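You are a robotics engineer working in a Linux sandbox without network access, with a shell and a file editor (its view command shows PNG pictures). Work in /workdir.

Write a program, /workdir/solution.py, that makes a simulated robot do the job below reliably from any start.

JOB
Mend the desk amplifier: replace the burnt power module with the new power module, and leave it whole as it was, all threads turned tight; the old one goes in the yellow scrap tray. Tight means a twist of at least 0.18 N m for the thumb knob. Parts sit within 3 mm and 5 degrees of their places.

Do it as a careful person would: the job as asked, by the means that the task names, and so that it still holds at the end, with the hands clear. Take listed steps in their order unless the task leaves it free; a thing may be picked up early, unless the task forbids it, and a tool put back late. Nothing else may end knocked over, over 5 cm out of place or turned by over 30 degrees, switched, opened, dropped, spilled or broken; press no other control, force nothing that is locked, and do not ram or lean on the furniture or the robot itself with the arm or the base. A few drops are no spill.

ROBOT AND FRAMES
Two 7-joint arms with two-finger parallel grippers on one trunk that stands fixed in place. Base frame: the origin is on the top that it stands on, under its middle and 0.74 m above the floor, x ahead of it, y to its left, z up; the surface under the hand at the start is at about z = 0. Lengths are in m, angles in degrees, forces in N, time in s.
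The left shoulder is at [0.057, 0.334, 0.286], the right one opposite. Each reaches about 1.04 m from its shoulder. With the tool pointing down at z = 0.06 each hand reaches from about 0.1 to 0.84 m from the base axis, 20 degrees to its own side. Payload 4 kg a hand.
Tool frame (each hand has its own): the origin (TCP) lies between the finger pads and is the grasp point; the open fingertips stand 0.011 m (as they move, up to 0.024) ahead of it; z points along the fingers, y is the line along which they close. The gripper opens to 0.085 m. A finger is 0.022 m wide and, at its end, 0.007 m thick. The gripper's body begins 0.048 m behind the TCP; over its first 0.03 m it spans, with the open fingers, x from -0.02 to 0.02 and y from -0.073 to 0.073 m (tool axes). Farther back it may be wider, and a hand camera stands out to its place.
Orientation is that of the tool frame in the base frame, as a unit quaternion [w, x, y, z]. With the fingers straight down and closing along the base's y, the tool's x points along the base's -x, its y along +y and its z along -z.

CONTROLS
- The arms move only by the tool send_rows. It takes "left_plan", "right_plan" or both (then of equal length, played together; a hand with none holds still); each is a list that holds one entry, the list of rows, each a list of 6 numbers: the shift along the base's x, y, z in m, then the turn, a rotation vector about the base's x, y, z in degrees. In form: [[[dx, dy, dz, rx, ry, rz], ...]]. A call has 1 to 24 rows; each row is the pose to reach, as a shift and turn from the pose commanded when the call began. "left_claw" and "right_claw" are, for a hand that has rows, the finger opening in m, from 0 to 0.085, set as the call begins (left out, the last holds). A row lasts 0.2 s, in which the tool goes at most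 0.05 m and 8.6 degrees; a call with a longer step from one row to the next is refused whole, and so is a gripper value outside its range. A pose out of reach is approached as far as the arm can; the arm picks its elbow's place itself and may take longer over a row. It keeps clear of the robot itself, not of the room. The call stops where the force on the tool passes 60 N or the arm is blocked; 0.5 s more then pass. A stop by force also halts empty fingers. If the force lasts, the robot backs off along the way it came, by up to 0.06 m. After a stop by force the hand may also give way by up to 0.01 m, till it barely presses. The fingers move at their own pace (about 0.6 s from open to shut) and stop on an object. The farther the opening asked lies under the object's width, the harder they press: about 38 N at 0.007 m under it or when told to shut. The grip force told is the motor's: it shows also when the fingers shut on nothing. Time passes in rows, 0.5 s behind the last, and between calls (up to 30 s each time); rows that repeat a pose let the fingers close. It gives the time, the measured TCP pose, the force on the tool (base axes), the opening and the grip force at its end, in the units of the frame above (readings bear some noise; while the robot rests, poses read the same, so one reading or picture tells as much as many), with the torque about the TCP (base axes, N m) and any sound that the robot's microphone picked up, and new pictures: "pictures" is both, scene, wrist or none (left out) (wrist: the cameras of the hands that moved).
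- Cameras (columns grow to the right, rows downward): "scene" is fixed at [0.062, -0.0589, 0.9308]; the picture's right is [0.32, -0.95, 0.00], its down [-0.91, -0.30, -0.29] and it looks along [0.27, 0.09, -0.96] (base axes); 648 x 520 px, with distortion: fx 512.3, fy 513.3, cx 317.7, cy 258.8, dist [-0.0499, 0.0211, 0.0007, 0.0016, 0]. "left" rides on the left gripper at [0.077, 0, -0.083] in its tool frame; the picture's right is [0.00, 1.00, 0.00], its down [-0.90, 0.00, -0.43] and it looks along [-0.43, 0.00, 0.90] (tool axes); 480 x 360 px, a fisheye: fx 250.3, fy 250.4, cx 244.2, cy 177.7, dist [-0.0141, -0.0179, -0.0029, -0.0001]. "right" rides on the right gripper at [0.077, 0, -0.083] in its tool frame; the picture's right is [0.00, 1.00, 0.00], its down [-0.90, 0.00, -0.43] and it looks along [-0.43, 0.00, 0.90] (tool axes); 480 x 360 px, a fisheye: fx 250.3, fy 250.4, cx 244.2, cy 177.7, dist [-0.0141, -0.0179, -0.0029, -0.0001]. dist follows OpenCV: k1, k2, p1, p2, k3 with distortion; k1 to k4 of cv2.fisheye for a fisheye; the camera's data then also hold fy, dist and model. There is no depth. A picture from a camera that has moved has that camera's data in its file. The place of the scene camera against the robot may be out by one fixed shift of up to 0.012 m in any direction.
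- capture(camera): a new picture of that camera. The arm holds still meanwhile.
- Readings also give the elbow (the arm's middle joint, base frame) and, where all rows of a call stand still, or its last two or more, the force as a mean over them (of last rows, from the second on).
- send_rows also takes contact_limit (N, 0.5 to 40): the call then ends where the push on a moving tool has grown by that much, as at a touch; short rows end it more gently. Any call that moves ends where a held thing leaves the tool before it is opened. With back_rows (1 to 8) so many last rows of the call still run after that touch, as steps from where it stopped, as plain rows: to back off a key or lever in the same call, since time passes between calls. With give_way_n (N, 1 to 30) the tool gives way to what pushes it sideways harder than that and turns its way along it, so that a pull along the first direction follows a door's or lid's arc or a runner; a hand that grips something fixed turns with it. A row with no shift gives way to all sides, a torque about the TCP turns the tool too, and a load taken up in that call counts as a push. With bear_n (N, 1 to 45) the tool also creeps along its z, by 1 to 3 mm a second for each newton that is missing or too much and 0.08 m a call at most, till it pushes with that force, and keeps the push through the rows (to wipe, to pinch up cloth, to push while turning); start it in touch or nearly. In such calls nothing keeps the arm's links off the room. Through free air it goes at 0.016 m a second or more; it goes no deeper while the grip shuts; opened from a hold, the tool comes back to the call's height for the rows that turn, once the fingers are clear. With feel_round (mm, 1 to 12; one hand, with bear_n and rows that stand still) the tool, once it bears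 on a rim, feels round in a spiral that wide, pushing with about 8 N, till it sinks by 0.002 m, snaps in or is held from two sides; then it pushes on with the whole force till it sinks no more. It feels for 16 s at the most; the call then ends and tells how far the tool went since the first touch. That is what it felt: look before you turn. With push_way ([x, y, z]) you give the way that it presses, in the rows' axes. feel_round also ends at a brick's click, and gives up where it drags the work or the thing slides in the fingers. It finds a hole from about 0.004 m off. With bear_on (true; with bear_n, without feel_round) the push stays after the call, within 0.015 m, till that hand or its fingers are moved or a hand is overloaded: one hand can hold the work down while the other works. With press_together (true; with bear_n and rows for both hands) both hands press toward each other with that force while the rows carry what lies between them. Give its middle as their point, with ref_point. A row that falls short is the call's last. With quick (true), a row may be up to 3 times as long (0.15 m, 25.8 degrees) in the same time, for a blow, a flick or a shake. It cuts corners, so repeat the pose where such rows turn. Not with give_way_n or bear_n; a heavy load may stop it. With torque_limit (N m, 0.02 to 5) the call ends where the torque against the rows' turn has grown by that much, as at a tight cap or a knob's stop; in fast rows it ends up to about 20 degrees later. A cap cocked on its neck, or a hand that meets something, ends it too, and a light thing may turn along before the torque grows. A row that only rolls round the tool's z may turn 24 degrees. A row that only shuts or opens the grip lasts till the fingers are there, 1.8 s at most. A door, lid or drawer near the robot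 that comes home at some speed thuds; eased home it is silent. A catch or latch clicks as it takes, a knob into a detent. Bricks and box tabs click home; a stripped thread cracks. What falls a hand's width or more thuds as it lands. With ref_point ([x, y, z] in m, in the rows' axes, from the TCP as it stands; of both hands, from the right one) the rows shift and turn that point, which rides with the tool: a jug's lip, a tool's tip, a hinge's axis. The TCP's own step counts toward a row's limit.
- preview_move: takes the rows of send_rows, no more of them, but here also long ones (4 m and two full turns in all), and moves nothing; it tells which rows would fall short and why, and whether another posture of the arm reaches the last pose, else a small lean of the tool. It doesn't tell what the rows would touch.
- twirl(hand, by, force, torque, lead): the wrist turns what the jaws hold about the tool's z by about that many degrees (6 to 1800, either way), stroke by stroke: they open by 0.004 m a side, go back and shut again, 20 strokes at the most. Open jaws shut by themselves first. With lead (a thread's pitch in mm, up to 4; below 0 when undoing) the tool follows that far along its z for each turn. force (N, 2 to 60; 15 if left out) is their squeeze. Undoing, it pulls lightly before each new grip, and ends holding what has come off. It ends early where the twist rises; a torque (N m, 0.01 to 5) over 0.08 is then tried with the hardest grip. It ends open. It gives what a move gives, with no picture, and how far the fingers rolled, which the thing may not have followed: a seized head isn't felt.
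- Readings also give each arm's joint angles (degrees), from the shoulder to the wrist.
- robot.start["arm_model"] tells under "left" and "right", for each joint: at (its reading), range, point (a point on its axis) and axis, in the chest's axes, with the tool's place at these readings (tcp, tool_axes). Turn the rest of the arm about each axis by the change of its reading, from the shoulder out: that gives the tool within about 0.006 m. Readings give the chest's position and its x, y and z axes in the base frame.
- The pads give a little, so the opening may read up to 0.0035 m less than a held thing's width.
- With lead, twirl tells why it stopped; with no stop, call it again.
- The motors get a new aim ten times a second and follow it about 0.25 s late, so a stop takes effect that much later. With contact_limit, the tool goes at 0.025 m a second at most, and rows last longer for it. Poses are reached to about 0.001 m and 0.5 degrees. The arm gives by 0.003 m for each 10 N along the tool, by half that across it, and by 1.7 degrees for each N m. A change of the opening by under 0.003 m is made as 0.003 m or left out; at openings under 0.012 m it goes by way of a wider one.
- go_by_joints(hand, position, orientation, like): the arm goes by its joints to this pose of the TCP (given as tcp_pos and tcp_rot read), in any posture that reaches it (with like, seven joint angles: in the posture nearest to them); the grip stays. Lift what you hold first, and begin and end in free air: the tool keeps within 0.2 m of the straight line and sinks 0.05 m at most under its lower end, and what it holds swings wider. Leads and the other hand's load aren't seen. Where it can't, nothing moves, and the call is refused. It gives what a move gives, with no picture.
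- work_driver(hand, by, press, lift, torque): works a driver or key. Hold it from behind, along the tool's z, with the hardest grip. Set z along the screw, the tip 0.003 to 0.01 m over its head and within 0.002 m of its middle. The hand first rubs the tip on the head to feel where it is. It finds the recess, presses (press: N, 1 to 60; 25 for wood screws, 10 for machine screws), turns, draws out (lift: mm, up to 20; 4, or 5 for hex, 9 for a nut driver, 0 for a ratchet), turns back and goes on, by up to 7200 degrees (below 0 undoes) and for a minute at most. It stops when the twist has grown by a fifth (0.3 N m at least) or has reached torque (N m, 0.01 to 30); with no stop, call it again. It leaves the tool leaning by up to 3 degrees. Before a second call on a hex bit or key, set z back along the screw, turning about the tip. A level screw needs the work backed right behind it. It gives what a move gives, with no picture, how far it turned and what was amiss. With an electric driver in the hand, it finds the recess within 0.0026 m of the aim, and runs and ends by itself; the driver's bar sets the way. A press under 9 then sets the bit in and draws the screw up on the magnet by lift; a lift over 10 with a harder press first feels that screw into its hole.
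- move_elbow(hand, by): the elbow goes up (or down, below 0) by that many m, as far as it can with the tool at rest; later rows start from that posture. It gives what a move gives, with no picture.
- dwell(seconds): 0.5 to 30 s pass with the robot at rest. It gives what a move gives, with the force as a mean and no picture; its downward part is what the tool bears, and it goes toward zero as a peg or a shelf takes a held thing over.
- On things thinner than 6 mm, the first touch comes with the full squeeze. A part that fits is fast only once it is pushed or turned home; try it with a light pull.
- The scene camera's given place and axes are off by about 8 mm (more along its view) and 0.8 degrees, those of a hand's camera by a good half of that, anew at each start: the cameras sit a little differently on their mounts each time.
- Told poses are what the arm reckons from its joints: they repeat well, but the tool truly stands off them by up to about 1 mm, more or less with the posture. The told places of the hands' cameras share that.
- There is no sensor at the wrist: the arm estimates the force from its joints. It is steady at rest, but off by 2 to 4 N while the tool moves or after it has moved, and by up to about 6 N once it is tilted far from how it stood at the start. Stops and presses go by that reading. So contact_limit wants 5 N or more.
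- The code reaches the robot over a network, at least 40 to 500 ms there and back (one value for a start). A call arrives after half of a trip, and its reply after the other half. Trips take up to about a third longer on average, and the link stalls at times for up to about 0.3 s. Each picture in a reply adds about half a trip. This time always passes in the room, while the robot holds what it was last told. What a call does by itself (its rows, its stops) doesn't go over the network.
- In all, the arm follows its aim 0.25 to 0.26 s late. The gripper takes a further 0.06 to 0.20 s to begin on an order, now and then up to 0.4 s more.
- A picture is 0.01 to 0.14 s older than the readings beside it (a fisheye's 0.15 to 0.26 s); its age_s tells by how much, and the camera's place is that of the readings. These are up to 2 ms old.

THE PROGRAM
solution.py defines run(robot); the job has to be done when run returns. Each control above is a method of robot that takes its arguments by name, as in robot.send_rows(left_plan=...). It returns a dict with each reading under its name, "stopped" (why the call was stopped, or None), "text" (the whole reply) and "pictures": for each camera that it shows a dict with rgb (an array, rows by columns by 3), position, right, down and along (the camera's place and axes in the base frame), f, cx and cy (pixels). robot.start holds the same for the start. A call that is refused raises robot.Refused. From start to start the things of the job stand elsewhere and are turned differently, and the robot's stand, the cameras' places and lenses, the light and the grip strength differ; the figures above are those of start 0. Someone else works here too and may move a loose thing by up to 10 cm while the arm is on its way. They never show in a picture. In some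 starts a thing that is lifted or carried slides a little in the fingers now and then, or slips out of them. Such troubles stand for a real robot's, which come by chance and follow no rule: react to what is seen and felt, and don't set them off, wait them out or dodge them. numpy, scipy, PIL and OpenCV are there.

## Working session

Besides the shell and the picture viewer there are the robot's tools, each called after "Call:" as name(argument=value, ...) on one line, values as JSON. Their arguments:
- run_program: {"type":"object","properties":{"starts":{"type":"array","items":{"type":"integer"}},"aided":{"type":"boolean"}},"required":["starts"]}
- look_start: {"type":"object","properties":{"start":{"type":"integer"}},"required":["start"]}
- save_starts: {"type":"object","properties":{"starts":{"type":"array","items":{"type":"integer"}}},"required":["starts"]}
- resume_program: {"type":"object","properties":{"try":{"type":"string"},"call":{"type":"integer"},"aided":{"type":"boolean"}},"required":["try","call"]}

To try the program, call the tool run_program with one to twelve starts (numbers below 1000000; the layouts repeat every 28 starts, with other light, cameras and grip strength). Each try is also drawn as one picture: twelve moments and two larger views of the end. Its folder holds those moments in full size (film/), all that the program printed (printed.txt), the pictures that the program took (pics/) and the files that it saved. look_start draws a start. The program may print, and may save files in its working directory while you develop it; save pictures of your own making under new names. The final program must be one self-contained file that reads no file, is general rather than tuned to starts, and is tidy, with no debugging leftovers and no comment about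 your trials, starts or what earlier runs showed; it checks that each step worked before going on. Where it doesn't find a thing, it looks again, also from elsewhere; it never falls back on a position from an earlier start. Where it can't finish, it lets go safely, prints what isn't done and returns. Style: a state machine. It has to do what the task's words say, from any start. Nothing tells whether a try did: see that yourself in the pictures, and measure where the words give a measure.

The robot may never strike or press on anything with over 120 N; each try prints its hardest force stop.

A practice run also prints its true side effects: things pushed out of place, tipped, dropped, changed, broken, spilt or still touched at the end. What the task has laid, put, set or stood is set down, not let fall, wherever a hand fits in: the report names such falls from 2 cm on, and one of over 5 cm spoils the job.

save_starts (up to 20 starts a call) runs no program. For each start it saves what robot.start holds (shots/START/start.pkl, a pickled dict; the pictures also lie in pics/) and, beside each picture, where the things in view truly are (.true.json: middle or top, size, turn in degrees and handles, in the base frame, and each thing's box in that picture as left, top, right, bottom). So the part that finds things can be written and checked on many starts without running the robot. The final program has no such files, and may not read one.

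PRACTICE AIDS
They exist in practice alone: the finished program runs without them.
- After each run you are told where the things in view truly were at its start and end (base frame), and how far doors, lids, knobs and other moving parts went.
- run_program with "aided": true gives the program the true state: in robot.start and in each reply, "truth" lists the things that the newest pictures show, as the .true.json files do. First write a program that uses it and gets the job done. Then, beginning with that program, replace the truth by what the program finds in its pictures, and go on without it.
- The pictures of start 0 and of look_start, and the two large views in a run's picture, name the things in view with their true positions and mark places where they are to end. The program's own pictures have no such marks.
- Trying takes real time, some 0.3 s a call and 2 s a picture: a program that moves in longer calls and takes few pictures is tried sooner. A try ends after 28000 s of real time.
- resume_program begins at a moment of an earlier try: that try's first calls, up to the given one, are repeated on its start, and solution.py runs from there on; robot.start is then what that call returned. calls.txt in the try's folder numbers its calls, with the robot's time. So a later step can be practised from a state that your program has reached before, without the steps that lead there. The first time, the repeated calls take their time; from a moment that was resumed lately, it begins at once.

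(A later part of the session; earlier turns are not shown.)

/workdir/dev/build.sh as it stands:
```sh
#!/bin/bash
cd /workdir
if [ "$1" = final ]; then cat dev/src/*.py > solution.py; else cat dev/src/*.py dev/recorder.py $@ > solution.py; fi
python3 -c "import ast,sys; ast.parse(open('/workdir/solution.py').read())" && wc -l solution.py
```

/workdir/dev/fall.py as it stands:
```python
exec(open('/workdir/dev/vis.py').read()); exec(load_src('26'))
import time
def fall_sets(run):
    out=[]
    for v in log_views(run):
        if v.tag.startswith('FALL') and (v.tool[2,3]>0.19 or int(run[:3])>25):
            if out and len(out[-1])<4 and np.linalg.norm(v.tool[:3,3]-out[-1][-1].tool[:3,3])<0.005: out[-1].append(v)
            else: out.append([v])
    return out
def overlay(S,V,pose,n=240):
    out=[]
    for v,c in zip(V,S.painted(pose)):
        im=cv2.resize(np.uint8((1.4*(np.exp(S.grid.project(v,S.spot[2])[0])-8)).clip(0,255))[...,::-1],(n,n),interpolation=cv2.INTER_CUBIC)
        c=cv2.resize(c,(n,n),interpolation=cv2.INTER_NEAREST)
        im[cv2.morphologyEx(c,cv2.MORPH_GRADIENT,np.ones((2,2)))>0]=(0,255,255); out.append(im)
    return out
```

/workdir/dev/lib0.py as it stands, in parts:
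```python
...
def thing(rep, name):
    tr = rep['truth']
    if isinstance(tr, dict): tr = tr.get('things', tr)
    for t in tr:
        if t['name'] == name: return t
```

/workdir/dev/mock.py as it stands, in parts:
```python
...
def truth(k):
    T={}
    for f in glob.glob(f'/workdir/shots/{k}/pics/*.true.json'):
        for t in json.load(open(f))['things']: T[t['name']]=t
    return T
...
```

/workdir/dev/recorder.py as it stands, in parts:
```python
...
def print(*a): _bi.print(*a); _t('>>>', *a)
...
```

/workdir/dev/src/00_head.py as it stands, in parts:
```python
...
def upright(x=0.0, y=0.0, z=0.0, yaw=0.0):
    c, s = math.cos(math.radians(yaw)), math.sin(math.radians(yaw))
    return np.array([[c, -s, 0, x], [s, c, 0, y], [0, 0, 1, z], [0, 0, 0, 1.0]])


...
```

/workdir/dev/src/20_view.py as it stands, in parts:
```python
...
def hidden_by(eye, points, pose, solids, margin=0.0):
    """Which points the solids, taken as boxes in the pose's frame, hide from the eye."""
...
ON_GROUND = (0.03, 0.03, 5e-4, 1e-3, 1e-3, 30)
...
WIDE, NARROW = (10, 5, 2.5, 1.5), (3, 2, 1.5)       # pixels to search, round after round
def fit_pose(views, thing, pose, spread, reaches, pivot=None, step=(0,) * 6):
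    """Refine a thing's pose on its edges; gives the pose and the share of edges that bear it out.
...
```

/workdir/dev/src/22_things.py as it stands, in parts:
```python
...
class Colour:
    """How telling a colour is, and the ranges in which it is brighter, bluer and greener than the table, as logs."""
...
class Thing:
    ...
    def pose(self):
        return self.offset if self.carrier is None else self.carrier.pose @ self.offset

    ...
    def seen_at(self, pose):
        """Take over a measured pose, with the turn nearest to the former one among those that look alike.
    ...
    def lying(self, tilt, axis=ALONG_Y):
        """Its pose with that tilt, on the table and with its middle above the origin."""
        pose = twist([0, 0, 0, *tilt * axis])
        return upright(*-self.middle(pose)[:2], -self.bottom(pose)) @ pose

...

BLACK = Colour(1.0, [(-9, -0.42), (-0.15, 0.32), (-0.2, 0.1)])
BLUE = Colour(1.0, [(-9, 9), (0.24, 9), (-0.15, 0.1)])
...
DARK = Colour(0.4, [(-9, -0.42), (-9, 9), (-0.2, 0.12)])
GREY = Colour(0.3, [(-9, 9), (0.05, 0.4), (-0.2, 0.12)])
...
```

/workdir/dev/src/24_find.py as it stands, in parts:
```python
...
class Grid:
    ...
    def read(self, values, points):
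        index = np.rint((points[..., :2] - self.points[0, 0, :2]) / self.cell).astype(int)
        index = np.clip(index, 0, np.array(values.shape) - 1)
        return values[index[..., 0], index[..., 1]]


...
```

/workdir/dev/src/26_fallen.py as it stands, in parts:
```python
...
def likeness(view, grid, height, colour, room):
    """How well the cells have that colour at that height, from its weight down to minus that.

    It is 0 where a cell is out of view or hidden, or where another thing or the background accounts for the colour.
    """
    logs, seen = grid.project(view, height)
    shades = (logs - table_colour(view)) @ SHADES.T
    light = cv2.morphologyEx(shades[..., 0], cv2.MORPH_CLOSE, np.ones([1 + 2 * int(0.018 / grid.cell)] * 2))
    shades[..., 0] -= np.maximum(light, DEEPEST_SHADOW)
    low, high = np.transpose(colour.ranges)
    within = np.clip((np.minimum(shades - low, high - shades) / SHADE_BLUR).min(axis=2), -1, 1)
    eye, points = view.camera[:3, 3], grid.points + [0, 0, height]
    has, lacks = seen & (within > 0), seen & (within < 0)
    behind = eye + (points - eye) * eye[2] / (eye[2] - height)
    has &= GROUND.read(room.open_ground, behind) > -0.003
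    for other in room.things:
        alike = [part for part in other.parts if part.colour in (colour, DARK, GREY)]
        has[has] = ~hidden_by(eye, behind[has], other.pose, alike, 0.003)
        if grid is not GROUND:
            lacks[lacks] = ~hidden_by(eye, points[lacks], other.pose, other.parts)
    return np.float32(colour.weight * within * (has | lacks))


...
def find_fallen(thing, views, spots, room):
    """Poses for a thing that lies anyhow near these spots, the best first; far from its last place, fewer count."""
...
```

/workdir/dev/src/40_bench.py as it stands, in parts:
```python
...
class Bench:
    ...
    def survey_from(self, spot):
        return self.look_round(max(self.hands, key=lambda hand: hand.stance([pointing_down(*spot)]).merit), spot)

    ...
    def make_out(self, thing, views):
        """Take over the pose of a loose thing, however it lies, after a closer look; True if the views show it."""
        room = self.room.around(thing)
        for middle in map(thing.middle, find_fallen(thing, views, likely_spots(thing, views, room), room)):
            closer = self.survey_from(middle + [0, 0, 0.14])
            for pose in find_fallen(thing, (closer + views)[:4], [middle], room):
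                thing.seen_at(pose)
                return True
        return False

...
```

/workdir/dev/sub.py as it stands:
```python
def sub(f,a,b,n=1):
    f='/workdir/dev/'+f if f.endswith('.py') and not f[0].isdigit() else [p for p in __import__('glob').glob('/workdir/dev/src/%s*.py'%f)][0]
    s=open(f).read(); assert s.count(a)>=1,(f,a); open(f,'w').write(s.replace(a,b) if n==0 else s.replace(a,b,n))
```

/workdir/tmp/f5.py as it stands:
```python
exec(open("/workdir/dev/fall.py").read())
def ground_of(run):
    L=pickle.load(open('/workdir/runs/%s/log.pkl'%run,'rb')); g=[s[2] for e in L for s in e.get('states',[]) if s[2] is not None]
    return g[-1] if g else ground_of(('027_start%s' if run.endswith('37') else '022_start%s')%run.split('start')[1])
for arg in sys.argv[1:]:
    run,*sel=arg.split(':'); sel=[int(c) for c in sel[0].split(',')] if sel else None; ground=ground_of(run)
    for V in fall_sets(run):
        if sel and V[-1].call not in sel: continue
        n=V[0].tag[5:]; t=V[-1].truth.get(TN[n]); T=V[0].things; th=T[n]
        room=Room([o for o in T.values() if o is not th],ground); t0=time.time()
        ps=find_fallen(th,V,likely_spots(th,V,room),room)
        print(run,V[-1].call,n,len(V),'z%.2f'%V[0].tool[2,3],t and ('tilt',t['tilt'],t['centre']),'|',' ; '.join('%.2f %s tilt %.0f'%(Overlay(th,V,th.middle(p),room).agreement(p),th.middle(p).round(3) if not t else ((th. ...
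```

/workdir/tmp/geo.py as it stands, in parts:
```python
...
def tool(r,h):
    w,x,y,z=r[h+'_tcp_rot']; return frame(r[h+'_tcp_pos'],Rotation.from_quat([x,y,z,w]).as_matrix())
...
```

View /workdir/tmp/m2.png

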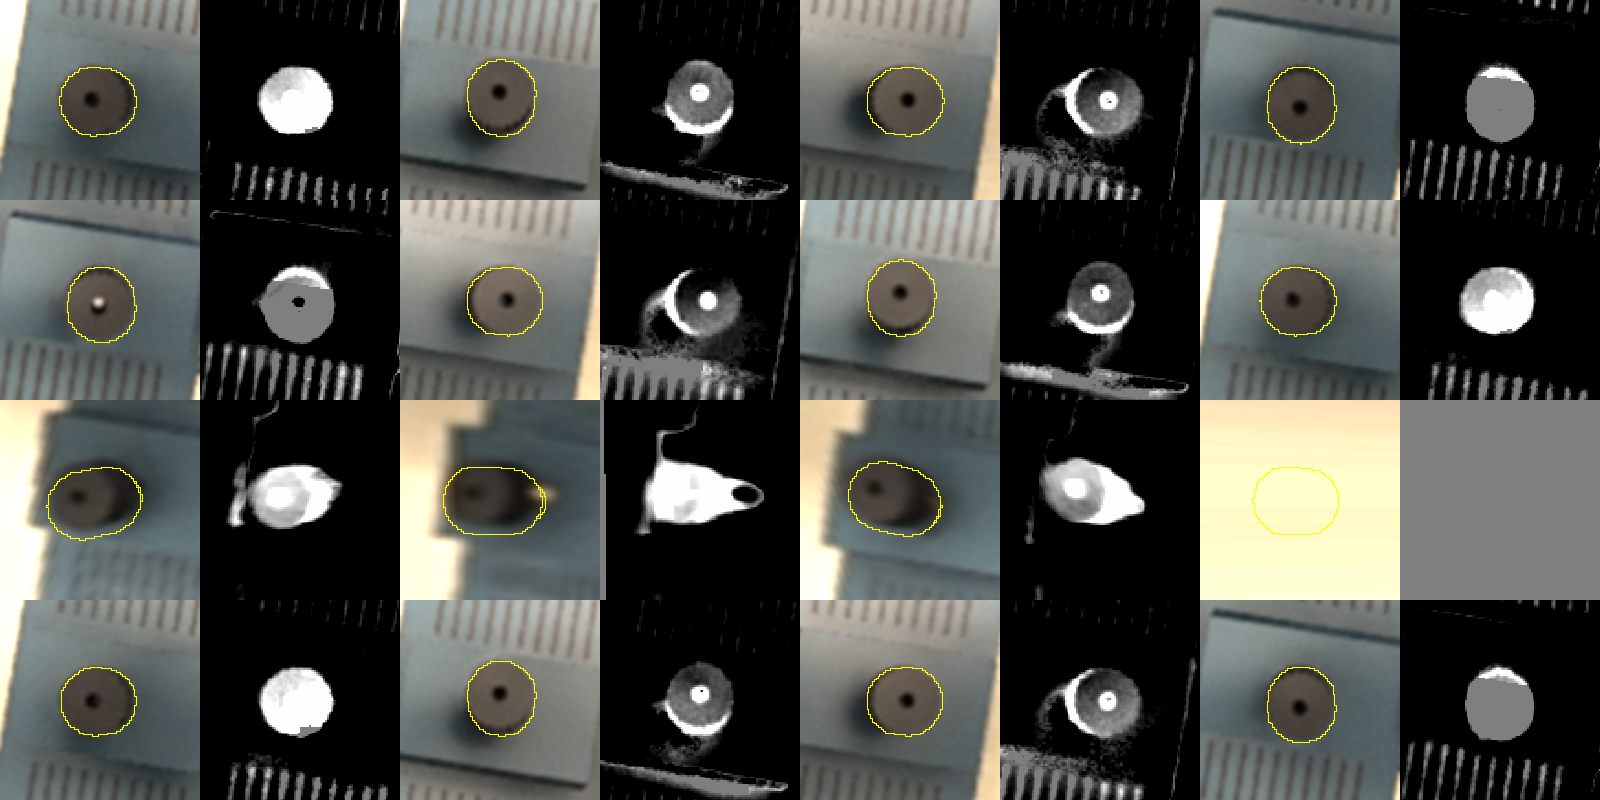

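```bash
cd /workdir; python3 - <<'E'
exec(open('/workdir/dev/sub.py').read())
sub('26','''    for other in room.things:
        alike = [part for part in other.parts if part.colour in (colour, DARK, GREY)]
        has[has] = ~hidden_by(eye, behind[has], other.pose, alike, 0.003)
''','''    unmet = has.copy()
    for other in sorted(room.things, key=lambda other: -other.pose[2, 3]):
        alike = [part for part in other.parts if part.colour in (colour, DARK, GREY)]
        has[unmet] &= ~hidden_by(eye, behind[unmet], other.pose, alike, 0.003)
        unmet[unmet] = ~hidden_by(eye, behind[unmet], other.pose, other.parts)
''')
sub('22','BLACK = Colour(1.0, [(-9, -0.42),','BLACK = Colour(1.0, [(-9, -0.38),')
E
(timeout 570 python3 tmp/f5.py 031_start29:26,34,58,66,94,102,138,241,268,287,322,341 039_start1 039_start11 036_start29 > tmp/o1.txt 2>&1 &) ; timeout 570 python3 tmp/f5.py 039_start2 039_start20 039_start7:58,66,74,82,90,98,106,117,133,141 > tmp/o2.txt 2>&1; sleep 5; cat tmp/o1.txt tmp/o2.txt | cut -c1-220
```

```text
031_start29 26 thumb knob 4 z0.20 ('tilt', 0, [0.241, -0.06, 0.075]) | 0.66 [ 0. -1.  2.] tilt 15 ; 0.63 [ 0. -1.  1.] tilt 6 15s
031_start29 34 thumb knob 4 z0.22 ('tilt', 0, [0.241, -0.06, 0.075]) | 0.55 [1. 0. 1.] tilt 23 ; 0.52 [ 1. -1. -0.] tilt 2 13s
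031_start29 58 thumb knob 4 z0.20 ('tilt', 0, [0.273, -0.202, 0.007]) | 0.92 [ 0. -0.  0.] tilt 0 15s
031_start29 66 thumb knob 4 z0.15 ('tilt', 0, [0.273, -0.202, 0.007]) | 0.86 [ 0. -0.  0.] tilt 0 15s
031_start29 94 thumb knob 4 z0.20 ('tilt', 0, [0.222, -0.042, 0.081]) | 0.70 [ 1. -0.  5.] tilt 152 ; 0.68 [0. 0. 1.] tilt 18 13s
031_start29 102 thumb knob 4 z0.23 ('tilt', 0, [0.222, -0.042, 0.081]) | 0.61 [ 0. -0. -0.] tilt 13 ; 0.60 [ 0. -0.  0.] tilt 6 13s
031_start29 138 thumb knob 4 z0.15 ('tilt', 0, [0.177, 0.073, 0.007]) | 0.88 [0. 0. 0.] tilt 0 ; 0.87 [0. 0. 0.] tilt 0 16s
031_start29 241 thumb knob 4 z0.20 ('tilt', 90, [0.124, 0.377, 0.014]) |  14s
031_start29 268 thumb knob 4 z0.28 ('tilt', 90, [0.124, 0.377, 0.014]) |  13s
031_start29 287 thumb knob 4 z0.16 ('tilt', 90, [0.124, 0.377, 0.014]) |  13s
031_start29 322 thumb knob 4 z0.28 ('tilt', 90, [0.124, 0.377, 0.014]) |  14s
031_start29 341 thumb knob 4 z0.16 ('tilt', 90, [0.124, 0.377, 0.014]) |  13s
039_start1 65 thumb knob 4 z0.20 ('tilt', 180, [0.252, -0.167, 0.007]) | 0.92 [ 0. -1.  0.] tilt 180 15s
039_start1 73 thumb knob 4 z0.15 ('tilt', 180, [0.252, -0.167, 0.007]) | 0.88 [ 0. -1.  0.] tilt 180 15s
039_start1 92 thumb knob 4 z0.20 ('tilt', 0, [0.182, -0.208, 0.007]) | 0.85 [ 0. -1.  0.] tilt 0 14s
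039_start1 101 thumb knob 4 z0.15 ('tilt', 0, [0.182, -0.208, 0.007]) | 0.81 [ 0. -1.  0.] tilt 0 15s
039_start1 148 burnt module 4 z0.20 ('tilt', 0, [0.184, -0.056, 0.026]) | 0.39 [-0. -0.  0.] tilt 4 28s
039_start1 156 burnt module 4 z0.17 ('tilt', 0, [0.184, -0.056, 0.026]) | 0.43 [ 0. -0.  1.] tilt 1 ; 0.42 [0. 0. 1.] tilt 1 27s
039_start1 179 burnt module 4 z0.20 ('tilt', 0, [0.272, -0.168, 0.018]) | 0.42 [ 0. -0. -0.] tilt 0 29s
039_start1 187 burnt module 4 z0.16 ('tilt', 0, [0.272, -0.168, 0.018]) | 0.42 [ 0.  0. -0.] tilt 0 ; 0.42 [ 1.  0. -0.] tilt 0 32s
039_start1 211 burnt module 4 z0.20 ('tilt', 180, [0.32, 0.045, 0.018]) | 0.82 [ 1.  0. -0.] tilt 180 ; 0.81 [ 1. -0. -0.] tilt 180 ; 0.81 [ 1. -0. -0.] tilt 180 37s
039_start1 219 burnt module 4 z0.16 ('tilt', 180, [0.32, 0.045, 0.018]) | 0.81 [ 0. -0. -0.] tilt 180 ; 0.80 [-0.  0. -0.] tilt 180 ; 0.80 [ 0. -0. -0.] tilt 180 35s
039_start1 232 burnt module 4 z0.20 ('tilt', 180, [0.32, 0.045, 0.018]) | 0.81 [ 0.  0. -0.] tilt 180 ; 0.80 [ 0.  0. -0.] tilt 180 ; 0.80 [ 0.  0. -0.] tilt 180 38s
039_start1 240 burnt module 4 z0.16 ('tilt', 180, [0.32, 0.045, 0.018]) | 0.80 [-0. -0. -0.] tilt 180 ; 0.80 [-0.  0. -0.] tilt 180 ; 0.80 [ 0. -0. -0.] tilt 180 39s
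039_start2 58 thumb knob 4 z0.20 ('tilt', 0, [0.207, -0.036, 0.081]) | 0.49 [ 1. -1. -1.] tilt 18 ; 0.39 [ 3. -2. -5.] tilt 30 13s
039_start2 66 thumb knob 4 z0.22 ('tilt', 0, [0.207, -0.036, 0.081]) | 0.39 [ 3. -2. -2.] tilt 53 ; 0.35 [ 1. -3. -1.] tilt 36 ; 0.33 [ 1. -1. -1.] tilt 5 13s
039_start2 74 thumb knob 4 z0.28 ('tilt', 0, [0.207, -0.036, 0.081]) |  14s
039_start2 82 thumb knob 4 z0.24 ('tilt', 0, [0.207, -0.036, 0.081]) |  15s
039_start2 94 thumb knob 4 z0.28 ('tilt', 0, [0.207, -0.036, 0.081]) |  13s
039_start2 102 thumb knob 4 z0.24 ('tilt', 0, [0.207, -0.036, 0.081]) |  14s
039_start2 110 thumb knob 4 z0.34 ('tilt', 0, [0.207, -0.036, 0.081]) | 0.61 [ 0. -1. -3.] tilt 6 ; 0.60 [ 0. -1. -1.] tilt 2 14s
039_start2 121 thumb knob 4 z0.22 ('tilt', 0, [0.207, -0.036, 0.081]) | 0.46 [ 3. -1. -3.] tilt 53 ; 0.40 [ 0. -0. -1.] tilt 6 ; 0.40 [ 1. -1.  3.] tilt 173 14s
039_start2 129 thumb knob 4 z0.22 ('tilt', 0, [0.207, -0.036, 0.081]) | 0.41 [ 3. -2. -2.] tilt 52 ; 0.36 [ 1. -1.  3.] tilt 174 14s
039_start2 137 thumb knob 4 z0.30 ('tilt', 0, [0.207, -0.036, 0.081]) |  14s
039_start2 146 thumb knob 4 z0.30 ('tilt', 0, [0.207, -0.036, 0.081]) |  14s
039_start2 157 thumb knob 4 z0.29 ('tilt', 0, [0.207, -0.036, 0.081]) |  14s
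039_start2 168 thumb knob 4 z0.29 ('tilt', 0, [0.207, -0.036, 0.081]) | 0.42 [-3. -4. -2.] tilt 15 ; 0.30 [-4. -8. -5.] tilt 59 14s
039_start2 179 thumb knob 4 z0.22 ('tilt', 0, [0.207, -0.036, 0.081]) | 0.51 [ 2. -2. -2.] tilt 49 ; 0.46 [ 0. -0. -1.] tilt 6 ; 0.35 [ 1. -3. -6.] tilt 11 14s
039_start2 204 thumb knob 4 z0.20 ('tilt', 0, [0.133, -0.14, 0.007]) | 0.88 [-0. -1.  0.] tilt 0 15s
039_start2 212 thumb knob 4 z0.15 ('tilt', 0, [0.133, -0.14, 0.007]) | 0.84 [-1. -1.  0.] tilt 0 15s
039_start2 286 new module 4 z0.24 ('tilt', 0, [0.06, -0.219, 0.018]) | 0.44 [-0. -1. -0.] tilt 0 ; 0.44 [-0. -1. -0.] tilt 0 ; 0.43 [-1. -1. -0.] tilt 0 34s
039_start2 356 lid 4 z0.20 ('tilt', 0, [0.249, -0.226, 0.013]) | 0.70 [1. 0. 0.] tilt 0 11s
039_start2 364 lid 4 z0.15 ('tilt', 0, [0.249, -0.226, 0.013]) | 0.71 [ 1. -1.  0.] tilt 0 10s
039_start2 408 thumb knob 4 z0.20 ('tilt', 0, [0.08, -0.067, 0.007]) | 0.85 [1. 0. 0.] tilt 0 15s
039_start2 416 thumb knob 4 z0.15 ('tilt', 0, [0.08, -0.067, 0.007]) | 0.49 [-0.  1.  0.] tilt 0 ; 0.49 [-1.  1.  0.] tilt 0 ; 0.44 [-1.  2.  0.] tilt 0 16s
039_start20 85 lid 4 z0.20 ('tilt', 22, [0.181, 0.082, 0.041]) | 0.84 [-2. -1. -0.] tilt 23 ; 0.58 [-11.  -6. -28.] tilt 0 ; 0.55 [  2.  -7. -28.] tilt 0 23s
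039_start20 93 lid 4 z0.18 ('tilt', 22, [0.181, 0.082, 0.041]) | 0.82 [-3. -1. -2.] tilt 22 ; 0.53 [-13.  -8. -28.] tilt 0 ; 0.53 [  2.  -8. -28.] tilt 0 22s
039_start20 116 lid 4 z0.20 ('tilt', 0, [0.189, 0.143, 0.013]) | 0.70 [-0.  0.  0.] tilt 0 ; 0.69 [-3. -1.  0.] tilt 0 16s
039_start20 124 lid 4 z0.15 ('tilt', 0, [0.189, 0.143, 0.013]) | 0.73 [-1.  0.  0.] tilt 0 11s
039_start20 179 new module 3 z0.20 ('tilt', 0, [0.041, 0.191, 0.018]) | 0.49 [ 0.  1. -0.] tilt 0 ; 0.48 [-0.  1. -0.] tilt 0 23s
039_start20 190 new module 3 z0.16 ('tilt', 0, [0.041, 0.191, 0.018]) | 0.52 [-0.  0. -0.] tilt 0 ; 0.52 [-1. -0. -0.] tilt 0 23s
039_start20 213 new module 3 z0.20 ('tilt', 0, [0.041, 0.191, 0.018]) | 0.49 [ 1.  1. -0.] tilt 0 ; 0.49 [ 1.  1. -0.] tilt 0 23s
039_start20 223 new module 3 z0.16 ('tilt', 0, [0.041, 0.191, 0.018]) | 0.52 [-0. -0. -0.] tilt 0 ; 0.51 [-1. -0. -0.] tilt 0 23s
039_start20 277 lid 4 z0.20 ('tilt', 19, [0.203, 0.101, 0.035]) | 0.69 [ -1.  -6. -22.] tilt 0 ; 0.66 [ -6.  -6. -22.] tilt 0 ; 0.65 [  2.  -8. -22.] tilt 0 25s
039_start20 285 lid 4 z0.15 ('tilt', 19, [0.203, 0.101, 0.035]) | 0.85 [-2. -1. -2.] tilt 19 ; 0.60 [ -7.  -7. -22.] tilt 0 ; 0.58 [  3.  -7. -22.] tilt 0 24s
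039_start20 305 lid 4 z0.20 ('tilt', 0, [0.2, 0.147, 0.013]) | 0.69 [-1.  1.  0.] tilt 0 ; 0.68 [-2. -0.  0.] tilt 0 18s
039_start20 313 lid 4 z0.15 ('tilt', 0, [0.2, 0.147, 0.013]) | 0.65 [0. 1. 0.] tilt 0 11s
```

```bash
cd /workdir; (timeout 570 python3 tmp/f5.py 039_start11:333,344,440,451,475,483 037_start44 > tmp/o1.txt 2>&1 &) ; timeout 570 python3 tmp/f5.py 039_start7:58,66,74,82,90,98,106,117,133,141 037_start20 038_start46 > tmp/o2.txt 2>&1; sleep 60; cat tmp/o1.txt tmp/o2.txt | cut -c1-220
```

```text
039_start11 333 thumb knob 4 z0.20 ('tilt', 180, [0.279, 0.036, 0.007]) | 0.51 [-0.  0.  0.] tilt 180 ; 0.44 [-1. -1.  0.] tilt 0 17s
039_start11 344 thumb knob 4 z0.15 ('tilt', 180, [0.279, 0.036, 0.007]) | 0.35 [-3.  0.  0.] tilt 0 ; 0.33 [-3. -0.  0.] tilt 0 17s
039_start11 440 thumb knob 4 z0.20 ('tilt', 179, [0.321, -0.048, 0.007]) | 0.90 [ 1. -0.  0.] tilt 180 15s
039_start11 451 thumb knob 4 z0.15 ('tilt', 179, [0.321, -0.048, 0.007]) | 0.91 [ 0. -0.  0.] tilt 180 14s
039_start11 475 thumb knob 4 z0.20 ('tilt', 90, [0.087, 0.123, 0.014]) | 0.87 [-0.  1. -0.] tilt 90 17s
039_start11 483 thumb knob 4 z0.15 ('tilt', 90, [0.087, 0.123, 0.014]) | 0.79 [-0.  1. -0.] tilt 90 16s
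037_start44 151 lid 3 z0.20 None | 0.85 [0.025 0.198 0.013] tilt 0 17s
037_start44 158 lid 3 z0.21 None | 0.80 [0.025 0.198 0.013] tilt 0 17s
037_start44 166 lid 4 z0.24 None | 0.84 [0.024 0.198 0.013] tilt 0 23s
037_start44 174 lid 3 z0.15 None | 0.84 [0.025 0.197 0.013] tilt 0 18s
037_start44 183 lid 4 z0.28 None | 0.70 [0.024 0.196 0.013] tilt 0 ; 0.69 [0.023 0.194 0.013] tilt 0 17s
037_start44 192 lid 3 z0.19 None | 0.76 [0.024 0.198 0.013] tilt 0 16s
037_start44 203 lid 4 z0.29 None | 0.60 [0.025 0.193 0.013] tilt 0 ; 0.59 [0.024 0.193 0.013] tilt 0 17s
037_start44 213 lid 4 z0.15 None | 0.79 [0.024 0.198 0.013] tilt 0 23s
037_start44 218 lid 2 z0.15 None | 0.86 [0.025 0.198 0.013] tilt 0 12s
037_start44 231 lid 4 z0.24 None | 0.44 [0.023 0.195 0.013] tilt 0 ; 0.44 [0.022 0.196 0.013] tilt 0 18s
037_start44 239 lid 4 z0.34 None | 0.58 [0.023 0.198 0.013] tilt 0 ; 0.58 [0.023 0.198 0.013] tilt 0 18s
037_start44 249 lid 4 z0.30 None | 0.59 [0.022 0.195 0.013] tilt 0 ; 0.57 [0.022 0.195 0.013] tilt 0 23s
037_start44 259 lid 4 z0.28 None |  16s
037_start44 267 lid 4 z0.30 None |  9s
037_start44 275 lid 4 z0.29 None |  3s
037_start44 285 lid 3 z0.20 None | 0.85 [0.024 0.196 0.013] tilt 0 16s
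037_start44 292 lid 3 z0.21 None | 0.79 [0.025 0.198 0.013] tilt 0 15s
037_start44 300 lid 4 z0.24 None | 0.84 [0.024 0.198 0.013] tilt 0 19s
037_start44 307 lid 3 z0.15 None | 0.83 [0.025 0.198 0.013] tilt 0 16s
039_start7 58 thumb knob 4 z0.20 ('tilt', 180, [0.221, 0.169, 0.007]) | 0.40 [-1. -3.  0.] tilt 0 ; 0.40 [-1. -3.  0.] tilt 0 ; 0.40 [-1. -3.  0.] tilt 0 19s
039_start7 66 thumb knob 4 z0.28 ('tilt', 180, [0.221, 0.169, 0.007]) | 0.36 [-2. -5.  0.] tilt 0 16s
039_start7 74 thumb knob 4 z0.24 ('tilt', 180, [0.221, 0.169, 0.007]) | 0.47 [ 0. -1.  0.] tilt 180 15s
039_start7 82 thumb knob 4 z0.15 ('tilt', 180, [0.221, 0.169, 0.007]) | 0.32 [-2. -3.  0.] tilt 0 ; 0.30 [-2. -4.  0.] tilt 0 ; 0.30 [-2. -4.  0.] tilt 0 17s
039_start7 90 thumb knob 4 z0.29 ('tilt', 180, [0.221, 0.169, 0.007]) |  18s
039_start7 98 thumb knob 4 z0.30 ('tilt', 180, [0.221, 0.169, 0.007]) | 0.68 [-1. -3.  0.] tilt 180 16s
039_start7 106 thumb knob 4 z0.15 ('tilt', 180, [0.221, 0.169, 0.007]) | 0.37 [-1. -2.  0.] tilt 180 ; 0.32 [-1. -3.  0.] tilt 0 ; 0.31 [-1. -3.  0.] tilt 0 17s
039_start7 117 thumb knob 4 z0.34 ('tilt', 180, [0.221, 0.169, 0.007]) |  16s
039_start7 133 thumb knob 4 z0.24 ('tilt', 180, [0.221, 0.169, 0.007]) |  17s
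039_start7 141 thumb knob 4 z0.30 ('tilt', 180, [0.221, 0.169, 0.007]) |  13s
037_start20 166 lid 4 z0.20 None | 0.89 [ 0.256 -0.046  0.037] tilt 32 ; 0.88 [ 0.257 -0.046  0.037] tilt 32 ; 0.86 [ 0.256 -0.049  0.039] tilt 32 25s
037_start20 174 lid 4 z0.18 None | 0.86 [ 0.256 -0.047  0.037] tilt 32 ; 0.64 [ 0.248 -0.048  0.013] tilt 0 ; 0.61 [ 0.248 -0.044  0.013] tilt 0 25s
037_start20 200 lid 4 z0.20 None | 0.68 [0.198 0.147 0.013] tilt 0 ; 0.68 [0.199 0.146 0.013] tilt 0 18s
037_start20 208 lid 4 z0.15 None | 0.73 [0.2   0.146 0.013] tilt 0 10s
038_start46 161 lid 4 z0.20 None | 0.74 [ 0.176 -0.031  0.051] tilt 3 ; 0.72 [ 0.176 -0.034  0.053] tilt 2 ; 0.60 [ 0.175 -0.032  0.063] tilt 8 23s
038_start46 169 lid 4 z0.19 None | 0.74 [ 0.176 -0.031  0.052] tilt 2 ; 0.72 [ 0.175 -0.033  0.053] tilt 2 ; 0.72 [ 0.175 -0.03   0.054] tilt 2 23s
038_start46 189 lid 4 z0.20 None | 0.79 [ 0.212 -0.156  0.013] tilt 0 ; 0.77 [ 0.215 -0.157  0.013] tilt 0 19s
038_start46 197 lid 4 z0.15 None | 0.79 [ 0.211 -0.156  0.013] tilt 0 12s
038_start46 216 lid 4 z0.20 None | 0.79 [ 0.214 -0.158  0.013] tilt 0 ; 0.77 [ 0.212 -0.157  0.013] tilt 0 20s
038_start46 224 lid 4 z0.15 None | 0.78 [ 0.212 -0.159  0.013] tilt 0 ; 0.78 [ 0.213 -0.157  0.013] tilt 0 19s
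```

```bash
cd /workdir; cat > tmp/f8.py <<'E'
exec(open("/workdir/tmp/f5.py").read().split("for arg in")[0])
for run in sys.argv[1:]:
    for V in fall_sets(run):
        n=V[0].tag[5:]; t=V[-1].truth.get(TN[n]); T=V[0].things; th=T[n]
        if not t or t['centre'][2]>0.02 or V[0].tool[2,3]>0.21 or 'knob' not in n: continue
        out=[]
        for d in ((0,0),(0.002,-0.003),(-0.003,0.001)):
            p=upright(t['centre'][0]+d[0],t['centre'][1]+d[1])
            q,s=fit_pose(V,th,p,ON_GROUND,WIDE); out.append('%.2f'%s)
        print(run,V[-1].call,n,len(V),'z%.2f'%V[0].tool[2,3],t['tilt'],out,flush=True)
E
python3 tmp/f8.py 031_start29 039_start1 039_start11 039_start2 039_start20 039_start7 036_start29
```

```text
031_start29 58 thumb knob 4 z0.20 0 ['0.98', '0.98', '0.98']
031_start29 66 thumb knob 4 z0.15 0 ['0.99', '0.99', '0.99']
031_start29 130 thumb knob 4 z0.20 0 ['0.98', '0.98', '0.98']
031_start29 138 thumb knob 4 z0.15 0 ['0.98', '0.98', '0.98']
031_start29 200 thumb knob 4 z0.20 0 ['1.00', '1.00', '1.00']
031_start29 208 thumb knob 4 z0.15 0 ['0.99', '0.99', '0.99']
031_start29 241 thumb knob 4 z0.20 90 ['0.38', '0.38', '0.43']
031_start29 260 thumb knob 4 z0.21 90 ['0.00', '0.00', '0.00']
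031_start29 287 thumb knob 4 z0.16 90 ['0.44', '0.44', '0.43']
031_start29 295 thumb knob 4 z0.20 90 ['0.48', '0.47', '0.48']
031_start29 314 thumb knob 4 z0.21 90 ['0.00', '0.00', '0.00']
031_start29 341 thumb knob 4 z0.16 90 ['0.46', '0.44', '0.46']
031_start29 349 thumb knob 4 z0.20 90 ['0.36', '0.38', '0.36']
031_start29 368 thumb knob 4 z0.21 90 ['0.00', '0.00', '0.00']
031_start29 395 thumb knob 4 z0.16 90 ['0.41', '0.41', '0.43']
031_start29 403 thumb knob 4 z0.20 90 ['0.36', '0.35', '0.36']
031_start29 422 thumb knob 4 z0.21 90 ['0.00', '0.00', '0.00']
031_start29 449 thumb knob 4 z0.16 90 ['0.29', '0.39', '0.29']
031_start29 457 thumb knob 4 z0.20 90 ['0.41', '0.41', '0.39']
031_start29 476 thumb knob 4 z0.21 90 ['0.00', '0.00', '0.00']
031_start29 503 thumb knob 4 z0.16 90 ['0.43', '0.42', '0.43']
031_start29 511 thumb knob 4 z0.20 90 ['0.38', '0.38', '0.41']
031_start29 530 thumb knob 4 z0.21 90 ['0.00', '0.00', '0.00']
031_start29 557 thumb knob 4 z0.16 90 ['0.39', '0.39', '0.38']
031_start29 565 thumb knob 4 z0.20 90 ['0.38', '0.42', '0.38']
031_start29 584 thumb knob 4 z0.21 90 ['0.00', '0.00', '0.00']
031_start29 611 thumb knob 4 z0.16 90 ['0.43', '0.42', '0.40']
031_start29 619 thumb knob 4 z0.20 90 ['0.41', '0.41', '0.41']
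031_start29 638 thumb knob 4 z0.21 90 ['0.00', '0.00', '0.00']
031_start29 665 thumb knob 4 z0.16 90 ['0.45', '0.45', '0.45']
031_start29 673 thumb knob 4 z0.20 90 ['0.44', '0.44', '0.44']
031_start29 692 thumb knob 4 z0.21 90 ['0.00', '0.00', '0.00']
031_start29 719 thumb knob 4 z0.16 90 ['0.41', '0.42', '0.40']
031_start29 727 thumb knob 4 z0.20 90 ['0.35', '0.35', '0.35']
031_start29 746 thumb knob 4 z0.21 90 ['0.00', '0.00', '0.00']
031_start29 773 thumb knob 4 z0.16 90 ['0.40', '0.39', '0.40']
031_start29 781 thumb knob 4 z0.20 90 ['0.49', '0.49', '0.47']
031_start29 800 thumb knob 4 z0.21 90 ['0.00', '0.00', '0.00']
031_start29 827 thumb knob 4 z0.16 90 ['0.41', '0.44', '0.39']
031_start29 835 thumb knob 4 z0.20 90 ['0.41', '0.40', '0.41']
031_start29 854 thumb knob 4 z0.21 90 ['0.00', '0.00', '0.00']
031_start29 881 thumb knob 4 z0.16 90 ['0.37', '0.41', '0.40']
031_start29 889 thumb knob 4 z0.20 90 ['0.47', '0.47', '0.46']
031_start29 908 thumb knob 4 z0.21 90 ['0.00', '0.00', '0.00']
031_start29 935 thumb knob 4 z0.20 90 ['0.41', '0.41', '0.41']
031_start29 954 thumb knob 4 z0.21 90 ['0.00', '0.00', '0.00']
031_start29 981 thumb knob 4 z0.16 90 ['0.37', '0.34', '0.37']
031_start29 989 thumb knob 4 z0.20 90 ['0.38', '0.38', '0.38']
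031_start29 1008 thumb knob 4 z0.21 90 ['0.00', '0.00', '0.00']
031_start29 1035 thumb knob 4 z0.16 90 ['0.34', '0.35', '0.37']
031_start29 1043 thumb knob 4 z0.20 90 ['0.44', '0.44', '0.45']
031_start29 1062 thumb knob 4 z0.21 90 ['0.00', '0.00', '0.00']
031_start29 1089 thumb knob 4 z0.17 90 ['0.40', '0.42', '0.44']
031_start29 1097 thumb knob 4 z0.20 90 ['0.45', '0.46', '0.45']
031_start29 1116 thumb knob 4 z0.21 90 ['0.00', '0.00', '0.00']
031_start29 1143 thumb knob 4 z0.16 90 ['0.44', '0.44', '0.42']
031_start29 1151 thumb knob 4 z0.20 90 ['0.41', '0.41', '0.41']
031_start29 1170 thumb knob 4 z0.21 90 ['0.00', '0.00', '0.00']
031_start29 1197 thumb knob 4 z0.16 90 ['0.33', '0.31', '0.33']
031_start29 1205 thumb knob 4 z0.20 90 ['0.39', '0.39', '0.41']
031_start29 1224 thumb knob 4 z0.21 90 ['0.00', '0.00', '0.00']
031_start29 1251 thumb knob 4 z0.16 90 ['0.41', '0.44', '0.34']
031_start29 1259 thumb knob 4 z0.20 90 ['0.40', '0.46', '0.40']
031_start29 1278 thumb knob 4 z0.21 90 ['0.00', '0.00', '0.00']
031_start29 1305 thumb knob 4 z0.16 90 ['0.45', '0.47', '0.50']
031_start29 1313 thumb knob 4 z0.20 90 ['0.46', '0.46', '0.46']
031_start29 1332 thumb knob 4 z0.21 90 ['0.00', '0.00', '0.00']
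031_start29 1359 thumb knob 4 z0.17 90 ['0.44', '0.43', '0.42']
039_start1 65 thumb knob 4 z0.20 180 ['0.85', '0.85', '0.85']
039_start1 73 thumb knob 4 z0.15 180 ['0.61', '0.61', '0.61']
039_start1 92 thumb knob 4 z0.20 0 ['0.99', '0.99', '0.99']
039_start1 101 thumb knob 4 z0.15 0 ['0.93', '0.93', '0.93']
039_start11 333 thumb knob 4 z0.20 180 ['0.63', '0.63', '0.63']
039_start11 344 thumb knob 4 z0.15 180 ['0.48', '0.48', '0.48']
039_start11 352 thumb knob 4 z0.15 180 ['0.46', '0.45', '0.45']
039_start11 406 thumb knob 4 z0.16 180 ['0.37', '0.37', '0.37']
039_start11 414 thumb knob 4 z0.16 180 ['0.51', '0.51', '0.51']
039_start11 440 thumb knob 4 z0.20 179 ['0.88', '0.88', '0.88']
039_start11 451 thumb knob 4 z0.15 179 ['0.57', '0.57', '0.57']
039_start11 475 thumb knob 4 z0.20 90 ['0.35', '0.35', '0.35']
039_start11 483 thumb knob 4 z0.15 90 ['0.33', '0.33', '0.33']
039_start11 510 thumb knob 4 z0.20 0 ['0.93', '0.93', '0.93']
039_start11 521 thumb knob 4 z0.15 0 ['0.95', '0.95', '0.95']
039_start2 204 thumb knob 4 z0.20 0 ['1.00', '1.00', '1.00']
039_start2 212 thumb knob 4 z0.15 0 ['0.98', '0.98', '0.98']
039_start2 408 thumb knob 4 z0.20 0 ['0.95', '0.95', '0.95']
039_start2 416 thumb knob 4 z0.15 0 ['0.95', '0.95', '0.95']
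039_start20 360 thumb knob 4 z0.20 0 ['0.94', '0.94', '0.94']
039_start20 369 thumb knob 4 z0.15 0 ['0.96', '0.96', '0.96']
039_start7 58 thumb knob 4 z0.20 180 ['0.69', '0.69', '0.69']
039_start7 82 thumb knob 4 z0.15 180 ['0.51', '0.51', '0.51']
039_start7 106 thumb knob 4 z0.15 180 ['0.44', '0.44', '0.44']
039_start7 160 thumb knob 4 z0.20 180 ['0.61', '0.61', '0.61']
039_start7 184 thumb knob 4 z0.15 180 ['0.47', '0.47', '0.47']
039_start7 208 thumb knob 4 z0.15 180 ['0.46', '0.46', '0.46']
039_start7 216 thumb knob 4 z0.15 180 ['0.47', '0.47', '0.47']
036_start29 31 thumb knob 4 z0.20 90 ['0.46', '0.45', '0.45']
036_start29 39 thumb knob 4 z0.15 90 ['0.41', '0.41', '0.41']
036_start29 48 thumb knob 4 z0.20 90 ['0.41', '0.41', '0.42']
036_start29 56 thumb knob 4 z0.15 90 ['0.35', '0.35', '0.34']
036_start29 80 thumb knob 4 z0.20 0 ['0.97', '0.97', '0.97']
036_start29 88 thumb knob 4 z0.15 0 ['1.00', '1.00', '1.00']
```

```bash
cd /workdir; python3 - <<'E'
exec(open('/workdir/dev/sub.py').read())
sub('40','''            closer = self.survey_from(middle + [0, 0, 0.14])
            for pose in find_fallen(thing, (closer + views)[:4], [middle], room):
                thing.seen_at(pose)
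                return True
''','''            closer = (self.survey_from(middle + [0, 0, 0.14]) + views)[:4]
            for pose in find_fallen(thing, closer, [middle], room):
                thing.seen_at(pose)
                if is_upside_down(thing, closer):
                    thing.seen_at(pose @ thing.lying(180))
                return True
''')
s=open('/workdir/dev/src/26_fallen.py').read().rstrip('\n')
s+='''


def is_upside_down(thing, views):
    """Colours hardly tell on which face a round thing lies; True if it seemed upright but its edges do not fit that."""
    return not (thing.period or thing.astray) and fit_pose(views, thing, thing.pose, ON_GROUND, WIDE)[1] < 0.7


'''
open('/workdir/dev/src/26_fallen.py','w').write(s)
E
awk 'length>120' dev/src/*.py; cat dev/recorder.py; dev/build.sh; timeout 500 python3 dev/mock.py 0 7 2>&1 | tail -20
```

```text
# ---- dev-only recorder
import pickle as _pickle, time as _time, traceback as _tb, builtins as _bi
_TRACE = open('trace.txt', 'w')
def _t(*a): _bi.print(*a, file=_TRACE, flush=True)
def print(*a): _bi.print(*a); _t('>>>', *a)
class _Rec:
    def __init__(s, robot):
        s._r = robot; s.Refused = robot.Refused; s.start = robot.start; s.log = []; s.tag = ''; s.truth = {}; s.t0 = _time.time(); s.clock = 0
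        if 'arm_model' not in s.start:
            s.start = dict(s.start); s.start['arm_model'] = _pickle.load(open('/workdir/shots/0/start.pkl', 'rb'))['arm_model']
        s._note('start', {}, s.start)
    def _note(s, name, kw, rep):
        d = {k: v for k, v in rep.items() if k != 'pictures'}
        d['pictures'] = {c: {**{k: v for k, v in p.items() if k != 'rgb'}, 'png': cv2.imencode('.png', np.ascontiguousarray(p['rgb']))[1]} for c, p in (rep.get('pictures') or {}).items()}
        for t in rep.get('truth') or []: s.truth[t['name']] = t
        if 'clock' in rep: s.clock = rep['clock']
        s.log.append(dict(call=name, kw=kw, rep=d, tag=s.tag, real=_time.time() - s.t0))
        if (rep.get('stopped') and ('contact_limit' not in kw or 'as much as was asked' not in rep['stopped'])) or 'leant' in rep.get('text', '') or rep.get('heard'):
            _t('   [%d %.0fs %s]' % (len(s.log) - 1, s.clock, name), rep.get('heard') or '', (rep.get('stopped') or '')[:110])
    def __getattr__(s, name):
        f = getattr(s._r, name)
        def call(**kw):
            try: rep = f(**kw)
            except s.Refused as e:
                _t('   REFUSED', name, e); s.log.append(dict(call=name, kw=kw, rep={'refused': str(e), 'pictures': {}}, tag=s.tag, real=_time.time() - s.t0)); raise
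            s._note(name, kw, rep); return rep
        return call
    def save(s):
        _pickle.dump(s.log, open('log.pkl', 'wb')); _t('calls', len(s.log), 'clock', s.clock, 'real %.0f' % (_time.time() - s.t0))
_run = run
def run(robot):
    global REC
    REC = _Rec(robot)
    try: _run(REC)
    except Exception: print(_tb.format_exc())
    finally: REC.save()
# ---- dev-only tracing
def _d(p): return '(%.4f %.4f %.4f) y%.1f t%.1f' % (*p[:3, 3], yaw_of(p), np.degrees(np.arccos(np.clip(abs(p[2, 2]), -1, 1))))
_NAMES = {'amplifier': 'amplifier case', 'lid': 'amplifier lid', 'thumb knob': 'thumb knob', 'new module': 'new power module', 'burnt module': 'burnt power module', 'scrap tray': 'yellow scrap tray'}
def _err(thing, pose):
    t = REC.truth.get(_NAMES[thing.name])
    if not t: return ''
    e = placed(upright(yaw=-yaw_of(pose)), pose[:3, 3] - [*t['centre'][:2], t['foot_top_z'][0]]) * 1e3
    return 'err(%.1f %.1f %.1f) %.0f tilt %s' % (*e, wrapped(yaw_of(pose) - t['yaw'], thing.period or 1), t.get('tilt'))
def _p(*a): _t('[%d %.0fs]' % (len(REC.log) - 1, REC.clock), *a)
def _snapshot(job):
    return dict(things={t.name: (t.offset.copy(), getattr(t.carrier, 'name', None), t.lost) for t in job.room.things},
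                hands={h.name: (h.lens, h.calibrated, h.held_width, h.gripped, h.aim) for h in job.hands},
                extra={k: v for k, v in vars(job).items() if isinstance(v, (int, float, bool, np.ndarray))})
def _restore(job, run, state, nth=0):
    L = _pickle.load(open('/workdir/runs/%s/log.pkl' % run, 'rb'))
    name, st, ground = [s for e in L for s in e.get('states', []) if s[0] == state][nth]
    named = {x.name: x for x in [*job.room.things, *job.hands]}
    for n, (off, car, lost) in st['things'].items(): named[n].put(off, named.get(car)); named[n].lost = lost
    for n, v in st['hands'].items(): h = named[n]; h.lens, h.calibrated, h.held_width, h.gripped, h.aim = v
    vars(job).update(st['extra']); job.room.open_ground = ground; job.overviews = [None]; REC.job = job
    return job
def _wrap(cls, name, before=None, after=None):
    f = getattr(cls, name)
    def g(*a, **k):
        if before: before(*a, **k)
        r = f(*a, **k)
        if after: after(r, *a, **k)
        return r
    setattr(cls, name, g)
for _s in State:
    if _s is not State.DONE:
        def _b(job, _s=_s):
            REC.tag = _s.name; _p('=====', _s.name); REC.job = job
            REC.log[-1].setdefault('states', []).append((_s.name, _snapshot(job), job.room.open_ground))
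        _wrap(Job, _s.name.lower(), _b)
_LAST = {}
_few = fit_near
def fit_near(thing, view, *a, **k):
    r = _few(thing, view, *a, **k); _LAST.setdefault('first', r[1]); _LAST['last'] = r; return r
_fl = fit_load
def fit_load(view, thing, gripped):
    o, s = _fl(view, thing, gripped)
    d = inverse(PADS) @ o @ inverse(gripped) @ PADS
    _p('  load', thing.name, 's%.2f' % s, 'slid', (d[:3, 3] * 1e3).round(1), Rotation.from_matrix(d[:3, :3]).as_rotvec(degrees=True).round(1), _err(thing, view.tool @ o))
    return o, s
_fle = fit_lens
def fit_lens(*a):
    r = _fle(*a); _LAST['lens'] = r[1]; return r
def _note_look(r, hand):
    job = getattr(REC, 'job', None)
    if job: REC.log[-1]['job'] = _snapshot(job)
_wrap(Hand, 'look', None, _note_look)
_wrap(Bench, 'track', lambda *a: _LAST.clear(), lambda r, b, h, t, *a: _p('  track', h.name[0], 'z%.3f' % h.pose[2, 3], b.face_of(t).name, 's%.2f' % _LAST.get('first', -1), _d(b.face_of(t).pose), _err(b.face_of(t), b.face_of(t).pose)))
_wrap(Bench, 'confirm', None, lambda r, b, h, t, tol: b.face_of(t) is not t and _p('  confirm', t.name, 's%.2f' % _LAST['last'][1], 'off %.1f' % (1e3 * apart(_LAST['last'][0], t.pose)), _err(t, t.pose)))
_wrap(Bench, 'calibrate', None, lambda r, b, h, v: _p('  lens', h.name, 's%.2f' % _LAST['lens'], (h.lens[:3, 3] * 1e3).round(1), _err(b.lid, b.lid.pose)))
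_wrap(Bench, 'pick', lambda b, t, h, g, s: _p('  pick', t.name, h.name, _d(t.pose), _err(t, t.pose), 'grip', _d(g.pose), 'lean %.0f w%.0f' % (lean_of(t.pose @ g.pose), g.width * 1e3), 'gap %.3f' % s.gap))
_wrap(Bench, 'set_down', lambda b, h, p, c=None: _p('  set_down', h.load.name, _d(p), 'tilt %.0f lean %.0f' % (tilt_of(p), lean_of(p @ inverse(h.load.offset)))))
_wrap(Bench, 'search', lambda b, t: _p('  search', t.name))
_wrap(Hand, 'lower', None, lambda r, h, g, f, *a: r and _p('  contact', f, 'z %.4f' % h.pose[2, 3], 'load z %.4f' % h.load.pose[2, 3] if h.load else '', h.reading('force')))
_wrap(Hand, 'twirl', None, lambda r, h, *a, **k: _p('  twirl', h.name, r, 'z %.4f' % h.pose[2, 3], h.posture))
_ff = find_fallen
def find_fallen(thing, views, spots, room):
    for e in [e for e in REC.log if e['call'] == 'capture'][-len(views):]: e['tag'] = 'FALL:' + thing.name
    spots = list(spots); ps = _ff(thing, views, spots, room); t = REC.truth.get(_NAMES[thing.name])
    if not ps: _p('  fallen', thing.name, 'not found', len(views), np.round(spots, 3).tolist(), t and (t['centre'], t['tilt']))
    for p in ps: _p('  fallen', thing.name, len(views), 'agree %.2f' % Overlay(thing, views, thing.middle(p), room).agreement(p), thing.middle(p).round(3), 'tilt %.0f' % tilt_of(p), 'bottom %.4f' % thing.bottom(p), t and ('err', ((thing.middle(p) - t['centre']) * 1e3).round(1), 'tilt', t['tilt']))
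    return ps
2045 solution.py
The amplifier is mended.
0 sim 729 calls 138 cpu 4.8 [0.038 0.035 0.063 0.01  0.048] tw:l >(0.38 -0.04) lid:l 0.063 >(0.36 -0.17) burnt:r 0.043 >(0.25 0.20) new:l 0.036 lid:l 0.029 thumb:l 0.015 tw:r
The amplifier is mended.
7 sim 748 calls 133 cpu 4.8 [0.036 0.027 0.03  0.01  0.05 ] tw:r >(0.08 0.16) lid:r 0.063 >(0.21 -0.10) burnt:l 0.043 >(0.05 -0.20) new:r 0.036 lid:r 0.026 thumb:r 0.014 tw:r
```

```bash
cd /workdir; dev/build.sh final; cp solution.py tmp/final_040.py
```

```text
1941 solution.py
```

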